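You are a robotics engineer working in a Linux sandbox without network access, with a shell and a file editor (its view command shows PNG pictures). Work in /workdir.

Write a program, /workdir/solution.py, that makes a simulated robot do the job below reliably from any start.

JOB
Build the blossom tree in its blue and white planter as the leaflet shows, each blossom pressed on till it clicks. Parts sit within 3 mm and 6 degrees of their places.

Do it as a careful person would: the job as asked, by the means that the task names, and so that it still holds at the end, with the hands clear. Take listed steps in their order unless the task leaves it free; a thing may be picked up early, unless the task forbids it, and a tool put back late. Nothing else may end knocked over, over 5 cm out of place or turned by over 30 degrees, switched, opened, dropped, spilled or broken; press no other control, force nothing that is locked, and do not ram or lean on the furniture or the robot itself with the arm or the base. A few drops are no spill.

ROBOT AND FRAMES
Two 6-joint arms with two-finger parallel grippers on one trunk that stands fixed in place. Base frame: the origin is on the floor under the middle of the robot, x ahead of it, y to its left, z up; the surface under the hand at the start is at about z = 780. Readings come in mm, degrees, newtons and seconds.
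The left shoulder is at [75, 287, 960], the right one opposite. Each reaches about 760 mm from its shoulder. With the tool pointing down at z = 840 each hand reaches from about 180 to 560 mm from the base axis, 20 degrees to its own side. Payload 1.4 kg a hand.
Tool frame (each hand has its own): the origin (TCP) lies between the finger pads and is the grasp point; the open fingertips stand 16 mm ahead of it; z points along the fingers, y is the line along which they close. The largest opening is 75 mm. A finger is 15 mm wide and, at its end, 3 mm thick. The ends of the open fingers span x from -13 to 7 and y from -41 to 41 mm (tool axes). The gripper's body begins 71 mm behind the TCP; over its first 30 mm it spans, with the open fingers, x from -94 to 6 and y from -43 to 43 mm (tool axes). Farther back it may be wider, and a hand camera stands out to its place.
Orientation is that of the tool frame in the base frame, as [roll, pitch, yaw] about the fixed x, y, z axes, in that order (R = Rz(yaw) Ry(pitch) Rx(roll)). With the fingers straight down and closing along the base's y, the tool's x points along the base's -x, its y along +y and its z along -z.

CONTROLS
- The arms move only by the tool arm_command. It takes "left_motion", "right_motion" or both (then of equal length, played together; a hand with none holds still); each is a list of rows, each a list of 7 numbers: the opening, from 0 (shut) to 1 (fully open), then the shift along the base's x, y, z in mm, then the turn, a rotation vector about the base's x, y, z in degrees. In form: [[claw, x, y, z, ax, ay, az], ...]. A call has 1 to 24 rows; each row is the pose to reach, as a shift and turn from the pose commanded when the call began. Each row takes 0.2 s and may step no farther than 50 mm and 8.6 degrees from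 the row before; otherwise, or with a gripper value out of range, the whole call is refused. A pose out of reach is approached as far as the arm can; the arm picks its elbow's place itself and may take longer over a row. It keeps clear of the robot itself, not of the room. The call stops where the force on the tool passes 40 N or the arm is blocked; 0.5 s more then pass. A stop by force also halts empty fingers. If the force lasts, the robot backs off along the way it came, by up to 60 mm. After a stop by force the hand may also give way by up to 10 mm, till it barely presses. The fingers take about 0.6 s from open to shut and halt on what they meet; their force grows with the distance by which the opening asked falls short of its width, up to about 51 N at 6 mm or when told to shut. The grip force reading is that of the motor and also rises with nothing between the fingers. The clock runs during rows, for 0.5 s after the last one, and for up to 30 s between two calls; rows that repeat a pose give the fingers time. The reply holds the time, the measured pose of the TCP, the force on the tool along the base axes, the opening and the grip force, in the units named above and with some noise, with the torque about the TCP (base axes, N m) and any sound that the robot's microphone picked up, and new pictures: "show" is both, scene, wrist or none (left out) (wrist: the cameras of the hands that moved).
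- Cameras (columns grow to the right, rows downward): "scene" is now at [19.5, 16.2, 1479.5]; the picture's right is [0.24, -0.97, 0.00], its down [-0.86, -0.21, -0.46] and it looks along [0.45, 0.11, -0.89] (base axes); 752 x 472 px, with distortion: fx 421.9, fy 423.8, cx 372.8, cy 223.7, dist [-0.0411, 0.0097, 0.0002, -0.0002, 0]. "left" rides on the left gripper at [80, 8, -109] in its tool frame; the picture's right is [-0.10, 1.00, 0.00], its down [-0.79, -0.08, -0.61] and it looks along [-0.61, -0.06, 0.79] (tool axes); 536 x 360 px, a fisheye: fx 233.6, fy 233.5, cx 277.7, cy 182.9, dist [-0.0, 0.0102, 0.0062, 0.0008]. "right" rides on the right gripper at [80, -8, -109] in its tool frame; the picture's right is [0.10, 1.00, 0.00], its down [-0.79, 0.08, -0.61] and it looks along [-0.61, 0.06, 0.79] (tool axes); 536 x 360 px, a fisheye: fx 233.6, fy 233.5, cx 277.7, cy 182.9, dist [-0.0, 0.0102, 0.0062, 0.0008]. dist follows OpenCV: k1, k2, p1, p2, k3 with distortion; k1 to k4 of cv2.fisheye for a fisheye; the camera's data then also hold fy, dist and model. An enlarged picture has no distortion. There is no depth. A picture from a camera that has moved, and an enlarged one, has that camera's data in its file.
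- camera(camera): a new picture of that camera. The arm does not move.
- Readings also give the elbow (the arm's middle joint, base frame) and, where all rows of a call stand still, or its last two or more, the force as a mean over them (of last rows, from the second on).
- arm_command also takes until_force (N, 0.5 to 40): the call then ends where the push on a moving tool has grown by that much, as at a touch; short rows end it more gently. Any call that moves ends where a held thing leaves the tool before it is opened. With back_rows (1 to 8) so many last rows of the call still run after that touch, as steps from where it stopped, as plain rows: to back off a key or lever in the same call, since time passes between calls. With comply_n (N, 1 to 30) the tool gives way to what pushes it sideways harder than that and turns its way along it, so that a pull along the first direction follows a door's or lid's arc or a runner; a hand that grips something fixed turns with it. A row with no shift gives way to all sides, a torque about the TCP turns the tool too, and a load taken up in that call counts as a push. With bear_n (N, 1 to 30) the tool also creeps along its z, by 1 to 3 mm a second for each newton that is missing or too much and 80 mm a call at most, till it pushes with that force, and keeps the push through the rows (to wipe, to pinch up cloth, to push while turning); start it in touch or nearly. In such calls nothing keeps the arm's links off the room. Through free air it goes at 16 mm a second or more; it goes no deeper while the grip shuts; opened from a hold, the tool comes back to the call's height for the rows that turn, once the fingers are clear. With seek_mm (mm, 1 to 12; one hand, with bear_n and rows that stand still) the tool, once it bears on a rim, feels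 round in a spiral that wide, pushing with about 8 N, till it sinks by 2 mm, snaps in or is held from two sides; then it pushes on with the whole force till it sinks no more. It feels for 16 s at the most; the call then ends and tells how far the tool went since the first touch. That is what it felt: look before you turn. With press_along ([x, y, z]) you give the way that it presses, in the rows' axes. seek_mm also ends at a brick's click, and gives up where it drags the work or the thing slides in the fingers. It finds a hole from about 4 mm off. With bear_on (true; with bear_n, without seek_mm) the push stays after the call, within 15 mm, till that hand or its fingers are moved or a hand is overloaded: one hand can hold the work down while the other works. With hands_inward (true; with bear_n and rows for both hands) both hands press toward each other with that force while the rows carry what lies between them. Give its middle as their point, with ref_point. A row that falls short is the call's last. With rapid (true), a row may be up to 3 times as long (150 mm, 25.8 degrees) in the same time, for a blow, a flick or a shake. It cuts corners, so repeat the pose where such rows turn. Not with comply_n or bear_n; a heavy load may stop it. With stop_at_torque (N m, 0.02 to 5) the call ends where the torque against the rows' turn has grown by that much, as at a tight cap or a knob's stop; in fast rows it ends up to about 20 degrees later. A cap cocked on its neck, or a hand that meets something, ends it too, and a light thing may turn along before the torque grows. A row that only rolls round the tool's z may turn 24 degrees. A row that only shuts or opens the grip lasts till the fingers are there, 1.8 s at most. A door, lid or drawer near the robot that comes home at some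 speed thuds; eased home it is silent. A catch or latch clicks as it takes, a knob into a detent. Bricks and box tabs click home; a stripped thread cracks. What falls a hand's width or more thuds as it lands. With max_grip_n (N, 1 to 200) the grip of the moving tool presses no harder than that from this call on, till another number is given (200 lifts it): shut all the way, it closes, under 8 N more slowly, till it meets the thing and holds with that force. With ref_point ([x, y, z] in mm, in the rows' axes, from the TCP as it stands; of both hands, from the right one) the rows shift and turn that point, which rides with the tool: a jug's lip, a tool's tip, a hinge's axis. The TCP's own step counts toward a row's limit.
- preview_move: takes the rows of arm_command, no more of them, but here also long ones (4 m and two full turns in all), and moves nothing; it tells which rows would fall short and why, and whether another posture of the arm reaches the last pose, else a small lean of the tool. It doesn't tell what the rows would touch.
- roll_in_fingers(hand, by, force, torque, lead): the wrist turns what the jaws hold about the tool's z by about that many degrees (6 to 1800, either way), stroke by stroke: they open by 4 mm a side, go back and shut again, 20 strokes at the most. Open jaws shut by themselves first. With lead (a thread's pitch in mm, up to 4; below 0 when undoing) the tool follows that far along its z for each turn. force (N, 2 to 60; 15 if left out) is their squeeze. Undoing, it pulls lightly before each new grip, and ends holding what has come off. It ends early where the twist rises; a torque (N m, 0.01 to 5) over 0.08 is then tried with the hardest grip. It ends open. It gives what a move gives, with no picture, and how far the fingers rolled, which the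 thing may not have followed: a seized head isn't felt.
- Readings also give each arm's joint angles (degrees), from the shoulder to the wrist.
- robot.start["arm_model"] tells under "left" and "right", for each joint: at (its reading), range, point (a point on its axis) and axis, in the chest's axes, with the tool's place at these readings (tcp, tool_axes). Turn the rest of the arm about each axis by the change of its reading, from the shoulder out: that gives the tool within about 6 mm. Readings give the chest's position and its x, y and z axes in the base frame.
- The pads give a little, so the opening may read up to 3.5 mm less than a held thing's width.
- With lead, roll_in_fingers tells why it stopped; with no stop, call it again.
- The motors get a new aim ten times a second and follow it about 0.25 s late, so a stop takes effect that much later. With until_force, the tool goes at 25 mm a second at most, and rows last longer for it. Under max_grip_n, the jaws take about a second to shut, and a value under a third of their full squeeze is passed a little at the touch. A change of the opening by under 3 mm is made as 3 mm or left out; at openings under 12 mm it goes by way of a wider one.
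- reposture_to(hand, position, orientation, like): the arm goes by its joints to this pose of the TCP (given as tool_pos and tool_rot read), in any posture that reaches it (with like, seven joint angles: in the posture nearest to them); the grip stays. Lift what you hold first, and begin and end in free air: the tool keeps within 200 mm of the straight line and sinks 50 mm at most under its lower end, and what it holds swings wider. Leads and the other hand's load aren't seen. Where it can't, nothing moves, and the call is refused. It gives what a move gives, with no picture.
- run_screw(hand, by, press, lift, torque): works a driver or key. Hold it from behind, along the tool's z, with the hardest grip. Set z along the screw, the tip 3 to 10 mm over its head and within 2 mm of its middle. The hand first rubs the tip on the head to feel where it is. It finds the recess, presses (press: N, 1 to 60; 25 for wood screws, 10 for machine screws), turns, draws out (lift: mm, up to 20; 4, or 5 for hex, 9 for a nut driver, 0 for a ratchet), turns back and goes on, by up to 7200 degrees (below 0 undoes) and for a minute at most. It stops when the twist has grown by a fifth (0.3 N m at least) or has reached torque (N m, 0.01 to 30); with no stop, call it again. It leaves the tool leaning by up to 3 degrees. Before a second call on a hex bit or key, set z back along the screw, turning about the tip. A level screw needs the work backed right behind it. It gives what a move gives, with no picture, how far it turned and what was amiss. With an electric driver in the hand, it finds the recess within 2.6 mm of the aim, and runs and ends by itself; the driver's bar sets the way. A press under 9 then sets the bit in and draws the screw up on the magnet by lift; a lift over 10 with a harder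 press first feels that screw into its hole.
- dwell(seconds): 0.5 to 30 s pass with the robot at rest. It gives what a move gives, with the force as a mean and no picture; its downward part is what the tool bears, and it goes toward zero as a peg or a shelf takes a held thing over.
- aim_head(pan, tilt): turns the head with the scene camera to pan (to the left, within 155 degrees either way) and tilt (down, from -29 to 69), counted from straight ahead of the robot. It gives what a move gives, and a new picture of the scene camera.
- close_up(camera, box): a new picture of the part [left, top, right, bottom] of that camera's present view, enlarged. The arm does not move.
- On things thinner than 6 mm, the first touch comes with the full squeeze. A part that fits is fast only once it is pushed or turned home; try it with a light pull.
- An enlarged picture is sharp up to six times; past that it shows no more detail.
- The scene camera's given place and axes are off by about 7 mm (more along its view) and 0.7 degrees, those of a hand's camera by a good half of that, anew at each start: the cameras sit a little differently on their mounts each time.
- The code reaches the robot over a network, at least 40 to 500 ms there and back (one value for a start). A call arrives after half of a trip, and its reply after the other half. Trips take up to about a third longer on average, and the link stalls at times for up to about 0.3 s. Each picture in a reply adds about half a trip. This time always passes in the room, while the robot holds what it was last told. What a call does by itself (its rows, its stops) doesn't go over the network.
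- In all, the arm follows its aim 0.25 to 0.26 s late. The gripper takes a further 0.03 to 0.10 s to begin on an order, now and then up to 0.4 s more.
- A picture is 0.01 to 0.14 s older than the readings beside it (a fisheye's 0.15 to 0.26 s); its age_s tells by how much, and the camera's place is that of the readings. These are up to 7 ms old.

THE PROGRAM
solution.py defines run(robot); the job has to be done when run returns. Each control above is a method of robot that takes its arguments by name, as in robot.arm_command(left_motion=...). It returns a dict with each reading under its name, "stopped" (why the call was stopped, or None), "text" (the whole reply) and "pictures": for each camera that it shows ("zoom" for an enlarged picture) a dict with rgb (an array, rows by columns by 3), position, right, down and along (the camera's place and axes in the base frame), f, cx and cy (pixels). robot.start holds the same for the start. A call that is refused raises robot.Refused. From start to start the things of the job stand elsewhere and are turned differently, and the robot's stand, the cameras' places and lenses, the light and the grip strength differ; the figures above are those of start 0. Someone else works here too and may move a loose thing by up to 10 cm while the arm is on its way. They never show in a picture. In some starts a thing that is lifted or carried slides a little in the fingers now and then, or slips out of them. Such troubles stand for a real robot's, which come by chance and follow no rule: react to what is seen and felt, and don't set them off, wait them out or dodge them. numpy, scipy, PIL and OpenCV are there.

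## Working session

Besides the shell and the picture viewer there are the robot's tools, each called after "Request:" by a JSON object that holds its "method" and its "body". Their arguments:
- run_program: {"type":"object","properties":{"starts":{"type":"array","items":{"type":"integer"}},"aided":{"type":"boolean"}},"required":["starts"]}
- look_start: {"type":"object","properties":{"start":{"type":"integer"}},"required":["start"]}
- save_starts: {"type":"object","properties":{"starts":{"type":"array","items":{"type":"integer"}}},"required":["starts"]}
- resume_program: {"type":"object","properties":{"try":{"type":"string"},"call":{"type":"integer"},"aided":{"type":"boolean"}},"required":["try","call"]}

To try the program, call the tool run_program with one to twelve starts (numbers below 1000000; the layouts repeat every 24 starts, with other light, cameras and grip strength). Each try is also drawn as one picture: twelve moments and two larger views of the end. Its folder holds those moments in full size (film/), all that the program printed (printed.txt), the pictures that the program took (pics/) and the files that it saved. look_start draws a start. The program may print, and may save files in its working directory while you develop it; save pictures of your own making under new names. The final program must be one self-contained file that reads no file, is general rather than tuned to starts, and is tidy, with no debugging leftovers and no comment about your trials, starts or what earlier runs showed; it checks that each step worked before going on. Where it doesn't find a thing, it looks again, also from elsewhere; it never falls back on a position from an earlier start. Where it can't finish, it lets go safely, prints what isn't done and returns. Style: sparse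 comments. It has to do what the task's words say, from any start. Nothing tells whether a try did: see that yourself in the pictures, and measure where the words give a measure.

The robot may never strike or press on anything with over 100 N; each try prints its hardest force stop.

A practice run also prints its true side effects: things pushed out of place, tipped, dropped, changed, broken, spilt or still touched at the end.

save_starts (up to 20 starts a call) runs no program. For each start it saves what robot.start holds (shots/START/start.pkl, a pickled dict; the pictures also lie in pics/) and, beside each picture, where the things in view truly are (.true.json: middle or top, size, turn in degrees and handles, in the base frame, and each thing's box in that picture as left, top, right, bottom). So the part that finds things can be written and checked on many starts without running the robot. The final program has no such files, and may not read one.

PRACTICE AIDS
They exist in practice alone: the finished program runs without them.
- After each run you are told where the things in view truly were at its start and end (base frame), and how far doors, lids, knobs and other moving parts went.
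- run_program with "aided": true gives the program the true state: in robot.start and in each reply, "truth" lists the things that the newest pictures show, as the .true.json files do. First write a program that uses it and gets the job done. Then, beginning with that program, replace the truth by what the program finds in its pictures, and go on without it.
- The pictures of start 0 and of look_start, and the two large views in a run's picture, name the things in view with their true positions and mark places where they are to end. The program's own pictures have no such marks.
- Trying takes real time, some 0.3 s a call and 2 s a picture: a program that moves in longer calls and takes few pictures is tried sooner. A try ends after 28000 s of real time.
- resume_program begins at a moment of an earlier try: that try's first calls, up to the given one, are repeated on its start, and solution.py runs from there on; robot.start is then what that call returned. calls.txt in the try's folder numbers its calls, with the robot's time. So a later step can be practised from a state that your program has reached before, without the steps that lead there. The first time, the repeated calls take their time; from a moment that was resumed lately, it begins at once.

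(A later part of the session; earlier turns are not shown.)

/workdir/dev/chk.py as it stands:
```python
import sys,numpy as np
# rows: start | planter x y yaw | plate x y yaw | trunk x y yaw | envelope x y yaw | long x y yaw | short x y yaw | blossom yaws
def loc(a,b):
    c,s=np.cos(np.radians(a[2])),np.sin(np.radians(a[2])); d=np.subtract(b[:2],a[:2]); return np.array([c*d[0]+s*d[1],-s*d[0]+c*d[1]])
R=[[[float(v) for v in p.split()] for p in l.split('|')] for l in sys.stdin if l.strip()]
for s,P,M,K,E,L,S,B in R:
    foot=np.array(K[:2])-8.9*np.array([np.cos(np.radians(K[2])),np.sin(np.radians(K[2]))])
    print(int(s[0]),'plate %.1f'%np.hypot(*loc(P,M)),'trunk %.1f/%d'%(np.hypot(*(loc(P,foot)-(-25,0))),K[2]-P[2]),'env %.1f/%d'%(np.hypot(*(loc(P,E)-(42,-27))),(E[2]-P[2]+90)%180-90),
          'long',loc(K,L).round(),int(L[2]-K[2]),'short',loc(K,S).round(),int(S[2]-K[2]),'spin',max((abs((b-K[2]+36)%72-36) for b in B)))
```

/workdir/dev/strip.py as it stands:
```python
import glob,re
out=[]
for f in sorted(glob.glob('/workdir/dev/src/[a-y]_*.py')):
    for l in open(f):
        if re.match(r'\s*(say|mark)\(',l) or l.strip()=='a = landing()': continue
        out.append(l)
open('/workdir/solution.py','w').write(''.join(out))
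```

Request:
{"method": "run_program", "body": {"starts": [109,110,111,112,113,114,115,116,117,118,119,132]}}

```text
start 109: the program ran to its end; ended at 1194 s after 553 calls; force stops 0; side effects: none; picture: runs/054_start109/film.png
truly, at the start (base frame, mm): planter middle [473.0, 12.0, 806.0], turned -88.0 degrees; moss plate middle [357.0, 77.0, 801.0], turned -85.0 degrees; tree trunk middle [484.0, 351.0, 878.0], turned -89.0 degrees; lucky envelope middle [486.0, 240.0, 846.0], turned -89.0 degrees; long branch middle [374.0, 404.0, 837.0], turned -89.0 degrees; short branch middle [371.0, 279.0, 831.0], turned -89.0 degrees; blossom middle [333.0, -126.0, 790.0], turned 8.0 degrees; blossom middle [296.0, -48.0, 790.0], turned 60.0 degrees; blossom middle [294.0, -249.0, 798.0], turned 118.0 degrees; blossom middle [491.0, -111.0, 790.0], turned 17.0 degrees; blossom middle [503.0, -171.0, 790.0], turned 133.0 degrees; blossom middle [406.0, -252.0, 798.0], turned -171.0 degrees; blossom board middle [373.0, -223.0, 786.0], turned -93.0 degrees; branch rack middle [429.0, 339.0, 804.0], turned -89.0 degrees; parcel middle [595.0, -160.0, 815.0], turned -90.0 degrees; parcel middle [595.0, 110.0, 805.0], turned -90.0 degrees
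truly, at the end (base frame, mm): planter middle [473.0, 12.0, 806.0], turned -88.0 degrees; moss plate middle [473.0, 12.0, 847.0], turned -88.0 degrees; tree trunk middle [473.0, 28.0, 894.0], turned -89.0 degrees; lucky envelope middle [448.0, -31.0, 846.0], turned -88.0 degrees; long branch middle [462.0, 119.0, 909.0], turned -89.0 degrees; short branch middle [458.0, -51.0, 930.0], turned -89.0 degrees; blossom middle [449.0, 112.0, 947.0], turned 56.0 degrees; blossom middle [469.0, 157.0, 933.0], turned 54.0 degrees; blossom middle [475.0, -77.0, 961.0], turned 55.0 degrees; blossom middle [472.0, 55.0, 966.0], turned -18.0 degrees; blossom middle [473.0, 9.0, 984.0], turned -161.0 degrees; blossom middle [439.0, -38.0, 961.0], turned -162.0 degrees; blossom tree leaflet middle [385.0, -532.0, 913.0], turned -86.0 degrees; branch rack middle [429.0, 339.0, 804.0], turned -89.0 degrees; blossom board middle [373.0, -223.0, 786.0], turned -93.0 degrees; ink pad middle [430.0, 610.0, 788.0], turned -90.0 degrees
Setback: the blossom is not where it was expected.
Setback: the long branch is not where it was expected.
The blossom tree is built.

start 110: the program ran to its end; ended at 1230 s after 585 calls; force stops 0; side effects: none; picture: runs/054_start110/film.png
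truly, at the start (base frame, mm): planter middle [418.0, 101.0, 806.0], turned -89.0 degrees; moss plate middle [274.0, 146.0, 801.0], turned 5.0 degrees; tree trunk middle [402.0, 479.0, 878.0], turned -101.0 degrees; lucky envelope middle [381.0, 370.0, 846.0], turned -101.0 degrees; long branch middle [306.0, 554.0, 837.0], turned -101.0 degrees; short branch middle [277.0, 432.0, 831.0], turned -101.0 degrees; blossom middle [270.0, -168.0, 798.0], turned 49.0 degrees; blossom middle [471.0, -100.0, 790.0], turned -78.0 degrees; blossom middle [369.0, -19.0, 790.0], turned 135.0 degrees; blossom middle [336.0, -180.0, 798.0], turned -124.0 degrees; blossom middle [330.0, 260.0, 790.0], turned 20.0 degrees; blossom middle [299.0, 16.0, 790.0], turned -51.0 degrees; blossom board middle [337.0, -149.0, 786.0], turned -92.0 degrees; parcel middle [545.0, 210.0, 805.0], turned -90.0 degrees; parcel middle [545.0, -60.0, 815.0], turned -90.0 degrees; branch rack middle [346.0, 479.0, 804.0], turned -101.0 degrees
truly, at the end (base frame, mm): planter middle [418.0, 101.0, 806.0], turned -89.0 degrees; moss plate middle [418.0, 102.0, 847.0], turned -88.0 degrees; tree trunk middle [418.0, 117.0, 894.0], turned -89.0 degrees; lucky envelope middle [392.0, 59.0, 846.0], turned -89.0 degrees; long branch middle [408.0, 208.0, 909.0], turned -89.0 degrees; short branch middle [404.0, 38.0, 930.0], turned -89.0 degrees; blossom middle [384.0, 52.0, 961.0], turned 52.0 degrees; blossom middle [418.0, 98.0, 984.0], turned -17.0 degrees; blossom middle [421.0, 12.0, 961.0], turned 128.0 degrees; blossom middle [417.0, 144.0, 966.0], turned -89.0 degrees; blossom middle [415.0, 247.0, 933.0], turned -18.0 degrees; blossom middle [396.0, 201.0, 947.0], turned -19.0 degrees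; blossom tree leaflet middle [346.0, -447.0, 913.0], turned -91.0 degrees; branch rack middle [346.0, 479.0, 804.0], turned -101.0 degrees; bead pouch middle [545.0, -370.0, 787.0], turned -90.0 degrees; charm mould middle [560.0, 415.0, 793.0], turned 90.0 degrees
Setback: the left hand does not get to the blossom.
The blossom tree is built.

start 111: the program ran to its end; ended at 1218 s after 604 calls; force stops 0; side effects: none; picture: runs/054_start111/film.png
truly, at the start (base frame, mm): planter middle [483.0, 108.0, 806.0], turned 88.0 degrees; moss plate middle [464.0, -51.0, 801.0], turned 170.0 degrees; tree trunk middle [548.0, 389.0, 878.0], turned -86.0 degrees; lucky envelope middle [555.0, 278.0, 846.0], turned -86.0 degrees; long branch middle [436.0, 437.0, 837.0], turned -86.0 degrees; short branch middle [438.0, 312.0, 831.0], turned -86.0 degrees; blossom middle [323.0, -178.0, 790.0], turned -39.0 degrees; blossom middle [453.0, -245.0, 798.0], turned -175.0 degrees; blossom middle [449.0, -156.0, 798.0], turned 143.0 degrees; blossom middle [385.0, 102.0, 790.0], turned 43.0 degrees; blossom middle [389.0, 193.0, 790.0], turned 17.0 degrees; blossom middle [310.0, -3.0, 790.0], turned -155.0 degrees; branch rack middle [493.0, 374.0, 804.0], turned -86.0 degrees; blossom board middle [462.0, -214.0, 786.0], turned -91.0 degrees; parcel middle [645.0, 110.0, 805.0], turned -90.0 degrees; charm mould middle [660.0, 315.0, 793.0], turned 90.0 degrees
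truly, at the end (base frame, mm): planter middle [483.0, 108.0, 806.0], turned 88.0 degrees; moss plate middle [483.0, 109.0, 847.0], turned 88.0 degrees; tree trunk middle [482.0, 92.0, 894.0], turned 89.0 degrees; lucky envelope middle [511.0, 149.0, 846.0], turned -92.0 degrees; long branch middle [489.0, 1.0, 909.0], turned 89.0 degrees; short branch middle [498.0, 171.0, 930.0], turned 89.0 degrees; blossom middle [517.0, 157.0, 961.0], turned 15.0 degrees; blossom middle [481.0, -37.0, 933.0], turned -121.0 degrees; blossom middle [502.0, 8.0, 947.0], turned 159.0 degrees; blossom middle [482.0, 111.0, 984.0], turned 17.0 degrees; blossom middle [482.0, 198.0, 961.0], turned 15.0 degrees; blossom middle [481.0, 65.0, 966.0], turned -126.0 degrees; blossom tree leaflet middle [436.0, -548.0, 913.0], turned -86.0 degrees; branch rack middle [494.0, 374.0, 804.0], turned -86.0 degrees; blossom board middle [462.0, -214.0, 786.0], turned -91.0 degrees; ink pad middle [480.0, 610.0, 788.0], turned -90.0 degrees
Setback: the planter is not where it was expected.
Setback: the planter is not where it was expected.
Setback: the planter is not where it was expected.
The blossom tree is built.

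start 112: the program ran to its end; ended at 1178 s after 571 calls; force stops 0; side effects: none; picture: runs/054_start112/film.png
truly, at the start (base frame, mm): planter middle [467.0, -56.0, 806.0], turned -87.0 degrees; moss plate middle [330.0, -40.0, 801.0], turned -90.0 degrees; tree trunk middle [447.0, 256.0, 878.0], turned -84.0 degrees; lucky envelope middle [458.0, 146.0, 846.0], turned -84.0 degrees; long branch middle [334.0, 300.0, 837.0], turned -84.0 degrees; short branch middle [340.0, 176.0, 831.0], turned -84.0 degrees; blossom middle [340.0, 63.0, 790.0], turned -105.0 degrees; blossom middle [272.0, -147.0, 790.0], turned 154.0 degrees; blossom middle [438.0, -211.0, 798.0], turned -81.0 degrees; blossom middle [430.0, -313.0, 798.0], turned 50.0 degrees; blossom middle [497.0, -205.0, 790.0], turned -91.0 degrees; blossom middle [322.0, -308.0, 798.0], turned 0.0 degrees; blossom board middle [374.0, -252.0, 786.0], turned -92.0 degrees; branch rack middle [393.0, 240.0, 804.0], turned -84.0 degrees; parcel middle [595.0, -210.0, 815.0], turned -90.0 degrees; parcel middle [595.0, -80.0, 810.0], turned -90.0 degrees
truly, at the end (base frame, mm): planter middle [467.0, -56.0, 806.0], turned -87.0 degrees; moss plate middle [466.0, -55.0, 847.0], turned -87.0 degrees; tree trunk middle [466.0, -39.0, 894.0], turned -88.0 degrees; lucky envelope middle [442.0, -99.0, 846.0], turned -87.0 degrees; long branch middle [454.0, 51.0, 909.0], turned -88.0 degrees; short branch middle [454.0, -119.0, 930.0], turned -88.0 degrees; blossom middle [441.0, 44.0, 947.0], turned -89.0 degrees; blossom middle [460.0, 90.0, 933.0], turned -161.0 degrees; blossom middle [471.0, -145.0, 961.0], turned -157.0 degrees; blossom middle [434.0, -106.0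, 961.0], turned 55.0 degrees; blossom middle [467.0, -58.0, 984.0], turned -88.0 degrees; blossom middle [465.0, -12.0, 966.0], turned 56.0 degrees; blossom tree leaflet middle [408.0, -574.0, 913.0], turned -92.0 degrees; blossom board middle [374.0, -252.0, 786.0], turned -92.0 degrees; ink pad middle [430.0, 560.0, 788.0], turned -90.0 degrees; branch rack middle [393.0, 240.0, 804.0], turned -84.0 degrees
Setback: the short branch is not where it was expected.
Setback: the blossom is not where it was expected.
The blossom tree is built.

start 113: the program ran to its end; ended at 1039 s after 549 calls; force stops 0; side effects: none; picture: runs/054_start113/film.png
truly, at the start (base frame, mm): planter middle [403.0, -40.0, 806.0], turned -91.0 degrees; moss plate middle [293.0, -55.0, 801.0], turned -90.0 degrees; tree trunk middle [413.0, 313.0, 878.0], turned -84.0 degrees; lucky envelope middle [425.0, 203.0, 846.0], turned -84.0 degrees; long branch middle [300.0, 357.0, 837.0], turned -84.0 degrees; short branch middle [307.0, 233.0, 831.0], turned -84.0 degrees; blossom middle [449.0, -166.0, 790.0], turned -40.0 degrees; blossom middle [237.0, -293.0, 798.0], turned -28.0 degrees; blossom middle [375.0, 90.0, 790.0], turned -76.0 degrees; blossom middle [351.0, -273.0, 798.0], turned 109.0 degrees; blossom middle [249.0, -168.0, 790.0], turned 83.0 degrees; blossom middle [358.0, -155.0, 790.0], turned -4.0 degrees; blossom board middle [318.0, -278.0, 786.0], turned -89.0 degrees; parcel middle [545.0, -210.0, 815.0], turned -90.0 degrees; bead pouch middle [545.0, -330.0, 787.0], turned -90.0 degrees; branch rack middle [360.0, 297.0, 804.0], turned -84.0 degrees
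truly, at the end (base frame, mm): planter middle [403.0, -40.0, 806.0], turned -91.0 degrees; moss plate middle [403.0, -39.0, 847.0], turned -91.0 degrees; tree trunk middle [403.0, -24.0, 894.0], turned -90.0 degrees; lucky envelope middle [376.0, -82.0, 846.0], turned -91.0 degrees; long branch middle [394.0, 67.0, 909.0], turned -90.0 degrees; short branch middle [388.0, -103.0, 930.0], turned -90.0 degrees; blossom middle [403.0, 3.0, 966.0], turned -19.0 degrees; blossom middle [405.0, -129.0, 961.0], turned 55.0 degrees; blossom middle [403.0, -43.0, 984.0], turned -90.0 degrees; blossom middle [369.0, -89.0, 961.0], turned 125.0 degrees; blossom middle [380.0, 60.0, 947.0], turned 125.0 degrees; blossom middle [401.0, 106.0, 933.0], turned -18.0 degrees; blossom tree leaflet middle [357.0, -598.0, 913.0], turned -92.0 degrees; branch rack middle [360.0, 297.0, 804.0], turned -84.0 degrees; blossom board middle [318.0, -278.0, 786.0], turned -89.0 degrees; ink pad middle [380.0, 560.0, 788.0], turned -90.0 degrees
The blossom tree is built.

start 114: the program ran to its end; ended at 1249 s after 643 calls; force stops 0; side effects: none; picture: runs/054_start114/film.png
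truly, at the start (base frame, mm): planter middle [468.0, -121.0, 806.0], turned -78.0 degrees; moss plate middle [330.0, -73.0, 801.0], turned -86.0 degrees; tree trunk middle [473.0, 295.0, 878.0], turned -82.0 degrees; lucky envelope middle [488.0, 185.0, 846.0], turned -82.0 degrees; long branch middle [358.0, 335.0, 837.0], turned -82.0 degrees; short branch middle [369.0, 210.0, 831.0], turned -82.0 degrees; blossom middle [365.0, 46.0, 790.0], turned -108.0 degrees; blossom middle [329.0, -351.0, 798.0], turned -169.0 degrees; blossom middle [459.0, 95.0, 790.0], turned -31.0 degrees; blossom middle [269.0, -326.0, 790.0], turned -22.0 degrees; blossom middle [422.0, -259.0, 798.0], turned 32.0 degrees; blossom middle [337.0, -183.0, 790.0], turned 147.0 degrees; thank-you card middle [310.0, 550.0, 780.0], turned -90.0 degrees; ink pad middle [430.0, 510.0, 788.0], turned -90.0 degrees; blossom board middle [401.0, -298.0, 786.0], turned -91.0 degrees; branch rack middle [420.0, 277.0, 804.0], turned -82.0 degrees
truly, at the end (base frame, mm): planter middle [468.0, -121.0, 806.0], turned -78.0 degrees; moss plate middle [468.0, -121.0, 847.0], turned -78.0 degrees; tree trunk middle [464.0, -106.0, 894.0], turned -79.0 degrees; lucky envelope middle [451.0, -167.0, 846.0], turned -78.0 degrees; long branch middle [437.0, -18.0, 909.0], turned -79.0 degrees; short branch middle [465.0, -186.0, 930.0], turned -79.0 degrees; blossom middle [459.0, -79.0, 966.0], turned -151.0 degrees; blossom middle [468.0, -124.0, 984.0], turned -78.0 degrees; blossom middle [437.0, 21.0, 933.0], turned -80.0 degrees; blossom middle [486.0, -209.0, 961.0], turned 66.0 degrees; blossom middle [443.0, -176.0, 961.0], turned 65.0 degrees; blossom middle [425.0, -28.0, 947.0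], turned 136.0 degrees; blossom tree leaflet middle [379.0, -633.0, 913.0], turned -88.0 degrees; blossom board middle [401.0, -298.0, 786.0], turned -91.0 degrees; ink pad middle [430.0, 510.0, 788.0], turned -90.0 degrees; branch rack middle [420.0, 277.0, 804.0], turned -82.0 degrees
Setback: the left arm cannot reach that far.
The blossom tree is built.

start 115: the program ran to its end; ended at 1464 s after 638 calls; force stops 0; side effects: none; picture: runs/054_start115/film.png
truly, at the start (base frame, mm): planter middle [417.0, -13.0, 806.0], turned -94.0 degrees; moss plate middle [289.0, -33.0, 801.0], turned -99.0 degrees; tree trunk middle [383.0, 308.0, 878.0], turned -86.0 degrees; lucky envelope middle [392.0, 198.0, 846.0], turned -86.0 degrees; long branch middle [272.0, 355.0, 838.0], turned -86.0 degrees; short branch middle [275.0, 230.0, 831.0], turned -86.0 degrees; blossom middle [292.0, -123.0, 790.0], turned -113.0 degrees; blossom middle [220.0, -139.0, 790.0], turned 85.0 degrees; blossom middle [348.0, -190.0, 798.0], turned 112.0 degrees; blossom middle [463.0, -238.0, 790.0], turned 19.0 degrees; blossom middle [274.0, -285.0, 798.0], turned -151.0 degrees; blossom middle [333.0, -281.0, 798.0], turned 45.0 degrees; blossom board middle [325.0, -244.0, 786.0], turned -90.0 degrees; branch rack middle [329.0, 293.0, 804.0], turned -86.0 degrees; parcel middle [545.0, -210.0, 815.0], turned -90.0 degrees; bead pouch middle [545.0, -330.0, 787.0], turned -90.0 degrees
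truly, at the end (base frame, mm): planter middle [417.0, -13.0, 806.0], turned -94.0 degrees; moss plate middle [417.0, -12.0, 847.0], turned -94.0 degrees; tree trunk middle [418.0, 3.0, 894.0], turned -94.0 degrees; lucky envelope middle [387.0, -52.0, 846.0], turned -94.0 degrees; long branch middle [415.0, 95.0, 909.0], turned -94.0 degrees; short branch middle [397.0, -74.0, 930.0], turned -94.0 degrees; blossom middle [420.0, 30.0, 966.0], turned 122.0 degrees; blossom middle [425.0, 133.0, 933.0], turned -21.0 degrees; blossom middle [401.0, 89.0, 946.0], turned 120.0 degrees; blossom middle [417.0, -15.0, 984.0], turned 122.0 degrees; blossom middle [412.0, -102.0, 961.0], turned -94.0 degrees; blossom middle [379.0, -59.0, 961.0], turned 48.0 degrees; blossom tree leaflet middle [324.0, -586.0, 913.0], turned -87.0 degrees; branch rack middle [330.0, 294.0, 804.0], turned -86.0 degrees; blossom board middle [325.0, -244.0, 786.0], turned -90.0 degrees; ink pad middle [380.0, 560.0, 788.0], turned -90.0 degrees
Setback: the blossom is not where it was expected.
Setback: the blossom is not where it was expected.
Setback: the blossom is not where it was expected.
Setback: the blossom is not where it was expected.
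The blossom tree is built.

start 116: the program ran to its end; ended at 1210 s after 580 calls; force stops 0; side effects: none; picture: runs/054_start116/film.png
truly, at the start (base frame, mm): planter middle [402.0, 34.0, 806.0], turned -84.0 degrees; moss plate middle [281.0, 73.0, 801.0], turned -91.0 degrees; tree trunk middle [426.0, 450.0, 878.0], turned -82.0 degrees; lucky envelope middle [441.0, 340.0, 846.0], turned -82.0 degrees; long branch middle [311.0, 490.0, 837.0], turned -82.0 degrees; short branch middle [323.0, 365.0, 831.0], turned -82.0 degrees; blossom middle [289.0, -56.0, 790.0], turned -128.0 degrees; blossom middle [468.0, -147.0, 790.0], turned -150.0 degrees; blossom middle [312.0, 185.0, 790.0], turned 142.0 degrees; blossom middle [272.0, -207.0, 798.0], turned 98.0 degrees; blossom middle [452.0, -88.0, 790.0], turned -31.0 degrees; blossom middle [234.0, -33.0, 790.0], turned -179.0 degrees; blossom board middle [345.0, -155.0, 786.0], turned -90.0 degrees; parcel middle [545.0, 160.0, 805.0], turned -90.0 degrees; branch rack middle [373.0, 432.0, 804.0], turned -82.0 degrees; parcel middle [545.0, -110.0, 815.0], turned -90.0 degrees
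truly, at the end (base frame, mm): planter middle [402.0, 34.0, 806.0], turned -84.0 degrees; moss plate middle [402.0, 34.0, 847.0], turned -84.0 degrees; tree trunk middle [401.0, 50.0, 894.0], turned -82.0 degrees; lucky envelope middle [380.0, -10.0, 846.0], turned -84.0 degrees; long branch middle [379.0, 139.0, 909.0], turned -82.0 degrees; short branch middle [397.0, -30.0, 930.0], turned -82.0 degrees; blossom middle [367.0, 130.0, 947.0], turned -83.0 degrees; blossom middle [404.0, 31.0, 984.0], turned -82.0 degrees; blossom middle [376.0, -20.0, 961.0], turned 60.0 degrees; blossom middle [381.0, 178.0, 933.0], turned -155.0 degrees; blossom middle [418.0, -54.0, 961.0], turned -7.0 degrees; blossom middle [397.0, 76.0, 966.0], turned -154.0 degrees; blossom tree leaflet middle [342.0, -475.0, 913.0], turned -94.0 degrees; branch rack middle [373.0, 432.0, 804.0], turned -82.0 degrees; charm mould middle [560.0, 440.0, 793.0], turned 90.0 degrees; bead pouch middle [545.0, -420.0, 787.0], turned -90.0 degrees
The blossom tree is built.

start 117: the program ran to its end; ended at 1117 s after 568 calls; force stops 0; side effects: none; picture: runs/054_start117/film.png
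truly, at the start (base frame, mm): planter middle [509.0, -3.0, 806.0], turned -90.0 degrees; moss plate middle [392.0, -49.0, 801.0], turned -90.0 degrees; tree trunk middle [493.0, 255.0, 878.0], turned -96.0 degrees; lucky envelope middle [482.0, 145.0, 846.0], turned -96.0 degrees; long branch middle [391.0, 321.0, 837.0], turned -96.0 degrees; short branch middle [372.0, 197.0, 831.0], turned -96.0 degrees; blossom middle [512.0, -119.0, 790.0], turned 156.0 degrees; blossom middle [304.0, -236.0, 790.0], turned 49.0 degrees; blossom middle [366.0, -305.0, 798.0], turned -73.0 degrees; blossom middle [439.0, -153.0, 790.0], turned -27.0 degrees; blossom middle [556.0, -205.0, 790.0], turned 31.0 degrees; blossom middle [543.0, -321.0, 792.0], turned 111.0 degrees; blossom board middle [445.0, -255.0, 786.0], turned -90.0 degrees; branch rack middle [437.0, 250.0, 804.0], turned -96.0 degrees; parcel middle [645.0, -210.0, 815.0], turned -90.0 degrees; parcel middle [645.0, -80.0, 810.0], turned -90.0 degrees
truly, at the end (base frame, mm): planter middle [509.0, -3.0, 806.0], turned -90.0 degrees; moss plate middle [508.0, -3.0, 847.0], turned -90.0 degrees; tree trunk middle [509.0, 13.0, 894.0], turned -90.0 degrees; lucky envelope middle [482.0, -45.0, 846.0], turned -90.0 degrees; long branch middle [499.0, 104.0, 909.0], turned -90.0 degrees; short branch middle [494.0, -66.0, 930.0], turned -90.0 degrees; blossom middle [485.0, 97.0, 947.0], turned 128.0 degrees; blossom middle [506.0, 142.0, 933.0], turned 53.0 degrees; blossom middle [511.0, -93.0, 961.0], turned -12.0 degrees; blossom middle [475.0, -53.0, 961.0], turned -23.0 degrees; blossom middle [509.0, 40.0, 966.0], turned 54.0 degrees; blossom middle [509.0, -6.0, 984.0], turned -162.0 degrees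; blossom tree leaflet middle [420.0, -566.0, 913.0], turned -92.0 degrees; branch rack middle [437.0, 250.0, 804.0], turned -96.0 degrees; ink pad middle [480.0, 560.0, 788.0], turned -90.0 degrees; blossom board middle [444.0, -254.0, 786.0], turned -90.0 degrees
The blossom tree is built.

start 118: the program ran to its end; ended at 1213 s after 614 calls; force stops 0; side effects: none; picture: runs/054_start118/film.png
truly, at the start (base frame, mm): planter middle [405.0, 96.0, 806.0], turned -67.0 degrees; moss plate middle [253.0, 13.0, 801.0], turned 79.0 degrees; tree trunk middle [402.0, 385.0, 878.0], turned -85.0 degrees; lucky envelope middle [412.0, 274.0, 846.0], turned -85.0 degrees; long branch middle [289.0, 430.0, 837.0], turned -85.0 degrees; short branch middle [294.0, 305.0, 831.0], turned -85.0 degrees; blossom middle [452.0, -237.0, 791.0], turned -180.0 degrees; blossom middle [287.0, -96.0, 790.0], turned -3.0 degrees; blossom middle [305.0, -223.0, 798.0], turned 64.0 degrees; blossom middle [222.0, -228.0, 790.0], turned -78.0 degrees; blossom middle [262.0, 151.0, 790.0], turned -161.0 degrees; blossom middle [439.0, -34.0, 790.0], turned 48.0 degrees; blossom board middle [352.0, -170.0, 786.0], turned -84.0 degrees; parcel middle [545.0, -110.0, 815.0], turned -90.0 degrees; branch rack middle [348.0, 369.0, 804.0], turned -85.0 degrees; parcel middle [545.0, 160.0, 805.0], turned -90.0 degrees
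truly, at the end (base frame, mm): planter middle [405.0, 96.0, 806.0], turned -67.0 degrees; moss plate middle [404.0, 97.0, 847.0], turned -67.0 degrees; tree trunk middle [398.0, 111.0, 894.0], turned -67.0 degrees; lucky envelope middle [396.0, 48.0, 846.0], turned 113.0 degrees; long branch middle [353.0, 191.0, 909.0], turned -67.0 degrees; short branch middle [416.0, 32.0, 931.0], turned -67.0 degrees; blossom middle [406.0, 93.0, 984.0], turned -67.0 degrees; blossom middle [344.0, 179.0, 947.0], turned 77.0 degrees; blossom middle [393.0, 37.0, 961.0], turned 79.0 degrees; blossom middle [388.0, 135.0, 966.0], turned 5.0 degrees; blossom middle [441.0, 14.0, 961.0], turned -137.0 degrees; blossom middle [345.0, 229.0, 933.0], turned 144.0 degrees; blossom tree leaflet middle [352.0, -492.0, 913.0], turned -94.0 degrees; branch rack middle [348.0, 369.0, 804.0], turned -85.0 degrees; bead pouch middle [545.0, -420.0, 787.0], turned -90.0 degrees; bead pouch middle [545.0, -325.0, 787.0], turned -90.0 degrees
Setback: the blossom is not where it was expected.
The blossom tree is built.

start 119: the program ran to its end; ended at 1275 s after 626 calls; force stops 0; side effects: none; picture: runs/054_start119/film.png
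truly, at the start (base frame, mm): planter middle [507.0, 18.0, 806.0], turned -98.0 degrees; moss plate middle [377.0, 13.0, 801.0], turned -91.0 degrees; tree trunk middle [500.0, 374.0, 878.0], turned -96.0 degrees; lucky envelope middle [489.0, 264.0, 846.0], turned -96.0 degrees; long branch middle [398.0, 440.0, 837.0], turned -96.0 degrees; short branch middle [380.0, 316.0, 831.0], turned -96.0 degrees; blossom middle [365.0, 159.0, 790.0], turned 143.0 degrees; blossom middle [472.0, -116.0, 790.0], turned 120.0 degrees; blossom middle [454.0, 194.0, 790.0], turned 157.0 degrees; blossom middle [474.0, -266.0, 798.0], turned -179.0 degrees; blossom middle [392.0, -108.0, 790.0], turned -52.0 degrees; blossom middle [548.0, -156.0, 790.0], turned 127.0 degrees; blossom board middle [416.0, -222.0, 786.0], turned -91.0 degrees; branch rack middle [444.0, 369.0, 804.0], turned -96.0 degrees; parcel middle [645.0, 110.0, 805.0], turned -90.0 degrees; parcel middle [645.0, -30.0, 810.0], turned -90.0 degrees
truly, at the end (base frame, mm): planter middle [507.0, 18.0, 806.0], turned -98.0 degrees; moss plate middle [506.0, 18.0, 847.0], turned -98.0 degrees; tree trunk middle [509.0, 33.0, 894.0], turned -98.0 degrees; lucky envelope middle [474.0, -20.0, 846.0], turned -98.0 degrees; long branch middle [513.0, 125.0, 909.0], turned -98.0 degrees; short branch middle [483.0, -43.0, 930.0], turned -98.0 degrees; blossom middle [500.0, 120.0, 947.0], turned 117.0 degrees; blossom middle [495.0, -72.0, 960.0], turned -171.0 degrees; blossom middle [527.0, 162.0, 933.0], turned -170.0 degrees; blossom middle [506.0, 14.0, 984.0], turned 45.0 degrees; blossom middle [465.0, -27.0, 961.0], turned -29.0 degrees; blossom middle [513.0, 60.0, 966.0], turned -171.0 degrees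; blossom tree leaflet middle [434.0, -527.0, 913.0], turned -89.0 degrees; branch rack middle [445.0, 369.0, 804.0], turned -96.0 degrees; blossom board middle [416.0, -222.0, 786.0], turned -91.0 degrees; ink pad middle [480.0, 610.0, 788.0], turned -90.0 degrees
Setback: the long branch is not where it was expected.
Setback: the left hand does not get to the blossom.
The blossom tree is built.

start 132: the program ran to its end; ended at 1427 s after 726 calls; force stops 0; side effects: none; picture: runs/054_start132/film.png
truly, at the start (base frame, mm): planter middle [399.0, -81.0, 806.0], turned 96.0 degrees; moss plate middle [263.0, -50.0, 801.0], turned -90.0 degrees; tree trunk middle [440.0, 311.0, 878.0], turned -75.0 degrees; lucky envelope middle [468.0, 204.0, 846.0], turned -75.0 degrees; long branch middle [321.0, 337.0, 837.0], turned -75.0 degrees; short branch middle [347.0, 215.0, 831.0], turned -75.0 degrees; blossom middle [324.0, -308.0, 798.0], turned 116.0 degrees; blossom middle [472.0, -197.0, 790.0], turned 77.0 degrees; blossom middle [395.0, 62.0, 790.0], turned -117.0 degrees; blossom middle [428.0, -291.0, 798.0], turned 118.0 degrees; blossom middle [226.0, -314.0, 790.0], turned 63.0 degrees; blossom middle [205.0, -220.0, 790.0], turned -86.0 degrees; blossom board middle [345.0, -255.0, 786.0], turned -90.0 degrees; branch rack middle [389.0, 287.0, 804.0], turned -75.0 degrees; parcel middle [545.0, -210.0, 815.0], turned -90.0 degrees; bead pouch middle [545.0, -330.0, 787.0], turned -90.0 degrees
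truly, at the end (base frame, mm): planter middle [399.0, -81.0, 806.0], turned 96.0 degrees; moss plate middle [398.0, -81.0, 847.0], turned 96.0 degrees; tree trunk middle [400.0, -97.0, 894.0], turned 98.0 degrees; lucky envelope middle [422.0, -36.0, 846.0], turned -85.0 degrees; long branch middle [422.0, -186.0, 909.0], turned 98.0 degrees; short branch middle [404.0, -17.0, 930.0], turned 98.0 degrees; blossom middle [384.0, 7.0, 961.0], turned -118.0 degrees; blossom middle [425.0, -28.0, 961.0], turned 98.0 degrees; blossom middle [434.0, -177.0, 947.0], turned -118.0 degrees; blossom middle [420.0, -225.0, 933.0], turned 170.0 degrees; blossom middle [404.0, -124.0, 966.0], turned 26.0 degrees; blossom middle [397.0, -78.0, 984.0], turned 98.0 degrees; blossom tree leaflet middle [333.0, -570.0, 913.0], turned -91.0 degrees; branch rack middle [389.0, 287.0, 804.0], turned -75.0 degrees; blossom board middle [345.0, -255.0, 786.0], turned -90.0 degrees; ink pad middle [380.0, 560.0, 788.0], turned -90.0 degrees
truly, parts that move: resin lamp timer key slides from 0 (shut) to 3 (open) mm: -0 at the start, -0 to -0 on the way, -0 at the end
Setback: the moss plate is not where it was expected.
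Setback: the planter is not where it was expected.
Setback: the planter is not where it was expected.
Setback: the planter is not where it was expected.
Setback: the planter is not where it was expected.
The blossom tree is built.
```

```bash
cd /workdir; cmp solution.py dev/old/final_053.py && echo same; python3 dev/chk.py <<'EOF'
109|473 12 -88|473 12 -88|473 28 -89|448 -31 -88|462 119 -89|458 -51 -89|56 54 55 -18 -161 -162
110|418 101 -89|418 102 -88|418 117 -89|392 59 -89|408 208 -89|404 38 -89|52 -17 128 -89 -18 -19
111|483 108 88|483 109 88|482 92 89|511 149 -92|489 1 89|498 171 89|15 -121 159 17 15 -126
112|467 -56 -87|466 -55 -87|466 -39 -88|442 -99 -87|454 51 -88|454 -119 -88|-89 -161 -157 55 -88 56
113|403 -40 -91|403 -39 -91|403 -24 -90|376 -82 -91|394 67 -90|388 -103 -90|-19 55 -90 125 125 -18
114|468 -121 -78|468 -121 -78|464 -106 -79|451 -167 -78|437 -18 -79|465 -186 -79|-151 -78 -80 66 65 136
115|417 -13 -94|417 -12 -94|418 3 -94|387 -52 -94|415 95 -94|397 -74 -94|122 -21 120 122 -94 48
116|402 34 -84|402 34 -84|401 50 -82|380 -10 -84|379 139 -82|397 -30 -82|-83 -82 60 -155 -7 -154
117|509 -3 -90|508 -3 -90|509 13 -90|482 -45 -90|499 104 -90|494 -66 -90|128 53 -12 -23 54 -162
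118|405 96 -67|404 97 -67|398 111 -67|396 48 113|353 191 -67|416 32 -67|-67 77 79 5 -137 144
119|507 18 -98|506 18 -98|509 33 -98|474 -20 -98|513 125 -98|483 -43 -98|117 -171 -170 45 -29 -171
132|399 -81 96|398 -81 96|400 -97 98|422 -36 -85|422 -186 98|404 -17 98|-118 98 -118 170 26 98
EOF
grep -i -h "force\b.*stop\|hardest" runs/054_start*/printed.txt | head; ls runs/054_start132
```

```text
same
109 plate 0.0 trunk 0.7/-1 env 0.5/0 long [-91.  -9.] 0 short [ 79. -16.] 0 spin 1.0
110 plate 1.0 trunk 0.3/0 env 0.5/0 long [-91.  -8.] 0 short [ 79. -15.] 0 spin 3.0
111 plate 1.0 trunk 0.3/1 env 0.5/0 long [-91.  -9.] 0 short [ 79. -15.] 0 spin 6.0
112 plate 1.4 trunk 0.9/-1 env 0.4/0 long [-90.  -9.] 0 short [ 80. -15.] 0 spin 3.0
113 plate 1.0 trunk 0.4/1 env 0.9/0 long [-91.  -9.] 0 short [ 79. -15.] 0 spin 1.0
114 plate 0.0 trunk 0.9/-1 env 1.0/0 long [-92. -10.] 0 short [ 79. -14.] 0 spin 1.0
115 plate 1.0 trunk 0.1/0 env 1.0/0 long [-92.  -9.] 0 short [ 78. -16.] 0 spin 2.0
116 plate 0.0 trunk 0.4/2 env 0.8/0 long [-91.  -9.] 0 short [ 79. -15.] 0 spin 3.0
117 plate 1.0 trunk 0.1/0 env 0.0/0 long [-91. -10.] 0 short [ 79. -15.] 0 spin 6.0
118 plate 1.4 trunk 0.7/0 env 1.3/0 long [-91. -10.] 0 short [ 80. -14.] 0 spin 5.0
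119 plate 1.0 trunk 1.0/0 env 0.4/0 long [-92.  -9.] 0 short [ 79. -15.] 0 spin 3.0
132 plate 1.0 trunk 0.4/2 env 0.7/-1 long [-91.  -9.] 0 short [ 79. -15.] 0 spin 0.0
calls.txt
film
film.png
pics
printed.txt
solution.py
```

View /workdir/runs/054_start132/film.png

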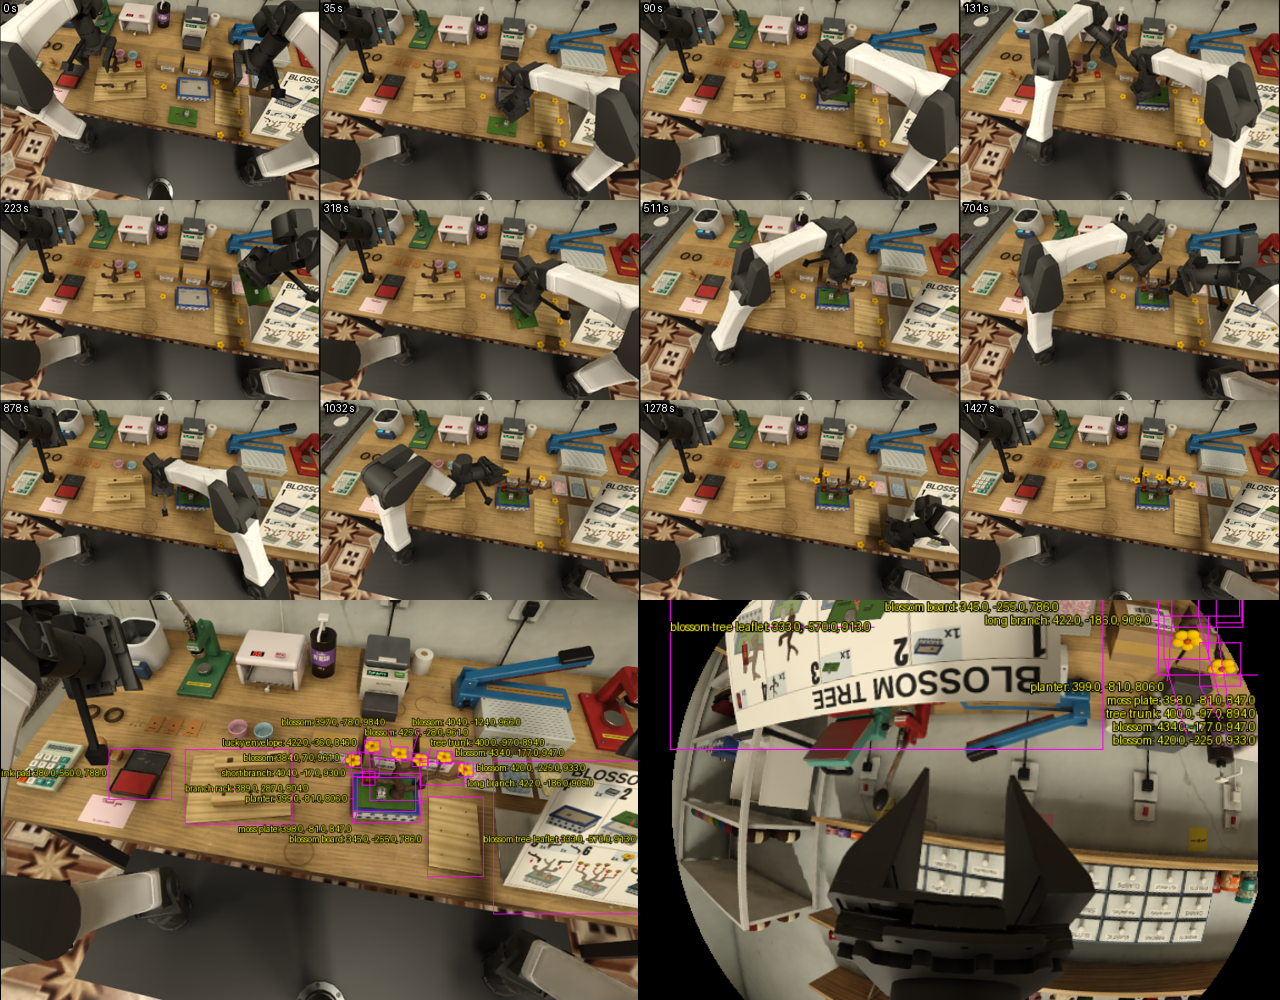

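```bash
cd /workdir; ls dev | head -80; cat dev/mk2.sh; grep -n "^def \|^class \|^    def " solution.py
```

```text
ba.py
calls.py
cam.py
chk.py
dv.py
dv2.py
e1.py
e2.py
e3.py
e4.py
e5.py
e6.py
e7.py
e8.py
ed.py
feas.py
ff.sh
fit1.pkl
fit2.pkl
fit5.pkl
fitf.pkl
kin.py
leaf.png
leaf.py
leafacc.npy
lg.sh
lib0.py
m.png
m1.png
mc.py
mk.sh
mk2.sh
mont.py
mv.py
old
ov.py
p1.py
p2.py
p3.py
p4.py
p5.py
p6.py
p7.py
pics.pkl
q1.py
q10.py
q11.py
q12.py
q13.py
q14.py
q15.py
q15b.py
q16.py
q17.py
q18.py
q19.py
q2.py
q20.py
q21.py
q22.py
q23.py
q24.py
q25.py
q26.py
q27.py
q28.py
q3.py
q30.py
q31.py
q4.py
q5.py
q6.py
q7.py
q8.py
q9.py
rect.py
resume.txt
resume_steps.txt
rg.sh
#!/bin/bash
# mk2.sh [experiment.py] : dev build ; mk2.sh final : clean build
cd /workdir/dev
if [ "$1" = final ]; then python3 strip.py; else cat src/[a-z]_*.py $1 > ../solution.py; fi
python3 -m py_compile ../solution.py
21:def vec(*values):
25:def norm(v):
29:def dot(u, v):
33:def unit(v):
37:def turn(rotvec):
43:def turn_of(R):
47:def about(axis, angle):
51:def angle_about(axis, u, v):
55:def rotate(R, v):
59:def frame(R=np.eye(3), p=(0, 0, 0)):
66:def shift(x, y, z):
70:def spin(angle):
74:def inv(T):
79:def apply(T, points):
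83:def moved(T, by):
87:def gap(A, B):
93:def yaw_of(T):
97:def tilt_of(T):
101:def wrap(angle):
105:def ramp(x, low, high):
109:def square_to(axis):
113:def box(low, high):
118:def ring(centre, radius, axis=UP, sides=12):
122:def lathe(x, y, profile, sides=12):
126:def egg(radii):
131:def limb(*nodes):
140:class Shape:
143:    def __init__(self, grain=5.0, accuracy=0.2, margin=0.0, **pieces):
166:    def hits(self, origin, directions):
181:    def distance(self, points, far):
193:def twig_ends(pins):
197:def pin_pieces(pins):
201:def socket_piece(x, y, z):
205:def branch_shape(main, twig, pins):
211:def finger_shape(side):
288:class Body:
291:    def __init__(self, local=np.eye(4), parent=None, shape=None, name=''):
296:    def pose(self):
300:    def middle(self):
304:    def root(self):
308:    def rides_on(self, other):
311:    def twists(self, point):
317:    def correct(self, error):
321:def camera_pose(picture):
326:class View(Body):
329:    def __init__(self, picture, camera, camera_as_read):
338:    def stretch(self, xy):
344:    def pixels(self, local):
351:    def project(self, points):
354:    def slopes(self, points):
359:    def scale(self, point):
363:    def rays(self, uv):
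371:    def on_level(self, uv, z):
375:    def inside(self, uv, margin=0):
378:    def sample(self, uv):
383:def unhidden(eye, points, scene):
393:def share_seen(eye, points, scene):
397:def likeness(rgb, colour):
423:def outline(view, thing, scene, spacing=6):
457:class Edges:
460:    def __init__(self, view, thing, scene, reach):
483:    def match(self, width):
491:    def support(self):
495:    def evidence(self, width):
507:def find_shift(view, things, scene, reach, maps=None):
536:class Arm:
539:    def __init__(self, start, side):
549:    def links(self, q):
557:    def tool(self, q):
560:    def pivots(self, q):
564:    def twists(self, q, point):
569:    def outreach(self, q):
573:    def wrist_at(self, pose):
577:    def solve(self, pose):
597:    def room(self, q):
606:class Tool(Body):
611:    def __init__(self, arm):
616:    def offset(self):
619:    def twists(self, point):
622:    def correct(self, error):
627:class Belief:
630:    def __init__(self):
633:    def add(self, body, spread):
643:    def loosen(self, body, spread):
656:    def fade(self, body, keep):
660:    def drive(self, tool, posture):
669:    def sensitivity(self, body, point):
677:    def between(self, body, other, point):
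680:    def doubt(self, body, other, point):
685:    def attach(self, body, parent):
692:    def correct(self, error):
696:    def observe(self, rows, miss, spread):
701:    def assume(self, body, other, pose, spread):
708:    def save(self):
711:    def restore(self, saved):
716:    def align(self, view, group, scene):
726:    def refine(self, pairs, scene):
744:    def fit(self, views, things, scene):
773:class Trouble(Exception):
777:def paced(start, end, rows):
783:class Camera(Body):
786:    def __init__(self, name, picture, parent, mount_as_read):
791:    def view(self, picture):
795:class Hand:
796:    def __init__(self, start, side, belief):
810:    def read(self, reply):
827:    def pose(self):
831:    def bodies(self):
834:    def exact_posture(self, pose):
838:    def overbent(self, q):
841:    def posture(self, pose):
858:    def reached(self, q):
861:    def levers(self, q, point):
865:    def lead(self, q, sense):
871:    def learn(self, goal):
877:    def burden(self, goal, point):
883:class Rig:
886:    def __init__(self, robot):
896:    def scene(self):
899:    def other(self, hand):
902:    def call(self, name, **arguments):
913:    def aim_head(self, pan, tilt):
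920:    def glance(self, camera):
923:    def zoom(self, camera, point, radius):
935:    def look(self, cameras, point, radius, things):
939:    def calibrate(self, hand):
950:    def play(self, hand, aims, **options):
967:    def anchor(self, hand):
975:    def follow(self, hand, path):
988:    def swing(self, hand, *postures, pace=35):
997:    def slide(self, hand, pose, pace=12):
1003:    def approach(self, hand, pose, point, away):
1017:    def push(self, hand, point, force):
1023:    def relax(self, hand):
1026:    def jaws(self, hand, opening, **options):
1045:class Grip:
1048:    def __init__(self, pose, width, cost, gape=GAPE):
1052:def gripper_points(opening):
1056:def grips_across(point, axis, width, spins, tilts, cost=0.0, depth=6.0, gape=GAPE):
1067:def grips_on_limb(nodes, index, part, spins, tilts, cost=0.0):
1073:def grips_when_lying(shape):
1089:def in_sight(shape, grip):
1097:def comes_clear(shape, grip):
1105:def grips_of(shape):
1140:def rough_grips(part):
1158:def pinches(branch, pin):
1172:def clasps():
1185:def strain(hand, poses, lean=0):
1196:def over_table(poses, openings):
1204:def off_robot(points):
1212:def backed(pose, distance):
1216:class Seat(Body):
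1219:    def __init__(self, base, local, cost=0.0):
1224:class Plan:
1225:    def __init__(self, hand, grip, seat, cost):
1229:def cheapest_chain(cost, extra, goals, legs):
1246:def sidestep(hand, q, length, freedom, chance):
1255:def shortened(way, clear):
1263:class Planner:
1264:    def __init__(self, rig):
1267:    def note_table(self, thing):
1272:    def obstacles(self, *without):
1281:    def dislike(self, hand, poses):
1286:    def swept(self, hand, q, opening, load=()):
1291:    def clearance(self, hand, q, points, obstacles, far):
1301:    def crowding(self, hand, pose, lift, opening, obstacles):
1314:    def awkwardness(self, hand, grips, seats, lift, slant=np.zeros(3)):
1327:    def choose(self, part, goals, stops=(), slant=np.zeros(3)):
1361:    def cheapest(self, options, seat, lift, obstacles):
1372:    def pick(self, part, grips, lift, seat=None):
1379:    def ease(self, part):
1383:    def has_room(self, part, seat, others):
1392:    def pinch(self, branch, pin):
1401:    def insight(self, eye, hand, seat):
1410:    def viewpoints(self, hand, seat):
1428:    def vantages(self, place):
1436:    def room_around(self, hand, q):
1442:    def route(self, hand, goal):
1489:def bottom(shape, pose):
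1494:def ways_to_lie(shape):
1512:def ways_to_lean(shape):
1519:def cocked(local):
1524:def tipped(local, lean):
1529:def leans(part):
1533:def cover(view, bodies):
1543:def best_fit(view, thing, pose, scene, reach, maps):
1551:class Finder:
1552:    def __init__(self, rig):
1555:    def spots(self, view, thing):
1571:    def guesses(self, view, thing, point, rests, step):
1585:    def settle(self, thing, pose):
1593:    def identify(self, view, thing, point, rests):
1611:    def orient(self, view, thing):
1625:    def level_under(self, view, point, thing):
1635:    def locate(self, thing, camera, whole, propped):
1659:    def track(self, root, camera):
1681:    def recognise(self, thing, seats, camera):
1695:    def plumb(self, envelope, seat):
1710:    def seat(self, thing, seat):
1714:    def locate_stand(self, stand, view):
1746:def centred(part):
1754:def flat_in_jaws(local):
1760:class Worker:
1763:    def __init__(self, robot):
1769:    def miss(self, *things):
1772:    def note_click(self, part):
1779:    def travel(self, hand, q):
1782:    def park(self, hand):
1788:    def jolt(self, thing, spread):
1803:    def watch(self, hand, point, radius, *needed, guesses=()):
1843:    def reach(self, plan, base, *needed):
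1869:    def grip(self, part, plan, force=SQUEEZE):
1881:    def take(self, part, plan):
1911:    def release(self, hand, seat):
1925:    def lay(self, hand, seat):
1935:    def post_spotter(self, hand, seat):
1946:    def insert(self, hand, seat):
2029:    def press(self, hand, forces, slant=np.zeros(3)):
2041:    def pinch(self, blossom, plan):
2055:    def straighten(self, envelope, plan):
2064:    def let_go(self, hand):
2072:    def withdraw(self, hand):
2094:class Step:
2097:    def __init__(self, name, parts, base, at, yaws=(0,), spare=()):
2103:    def holds(self, part, slack=1.0):
2111:    def is_met_by(self, part, slack=1.0):
2114:    def nearest(self, part):
2117:    def twist(self, part):
2120:    def close(self, part):
2132:class Job(Worker):
2133:    def __init__(self, robot):
2155:    def wake(self):
2162:    def rack_seat(self, part):
2165:    def place_rack(self, trunk, camera):
2174:    def found(self, support):
2177:    def seats_near(self, thing):
2187:    def sight(self, camera, whole, things, propped=False):
2199:    def review(self, root):
2210:    def search(self):
2236:    def scout(self, thing):
2254:    def occupant(self, step, but=None):
2257:    def done(self, step):
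2260:    def available(self, step):
2263:    def free_places(self):
2271:    def table_stops(self, part, places):
2282:    def candidates(self, step):
2287:    def choose(self, step):
2299:    def dislodge(self, part):
2310:    def hemmed_in(self):
2321:    def set_down(self, hand):
2340:    def put_aside(self, part):
2351:    def pinch_plan(self, step):
2356:    def slant(self, step):
2362:    def press_home(self, hand, step):
2365:    def carry(self, step, part, plan):
2385:    def bring(self, step):
2405:    def click(self, step, blossom):
2418:    def advance(self, step):
2445:    def attempt(self, action, *arguments):
2459:    def undone(self):
2462:    def build(self):
2476:    def finish(self):
2485:def run(robot):
```

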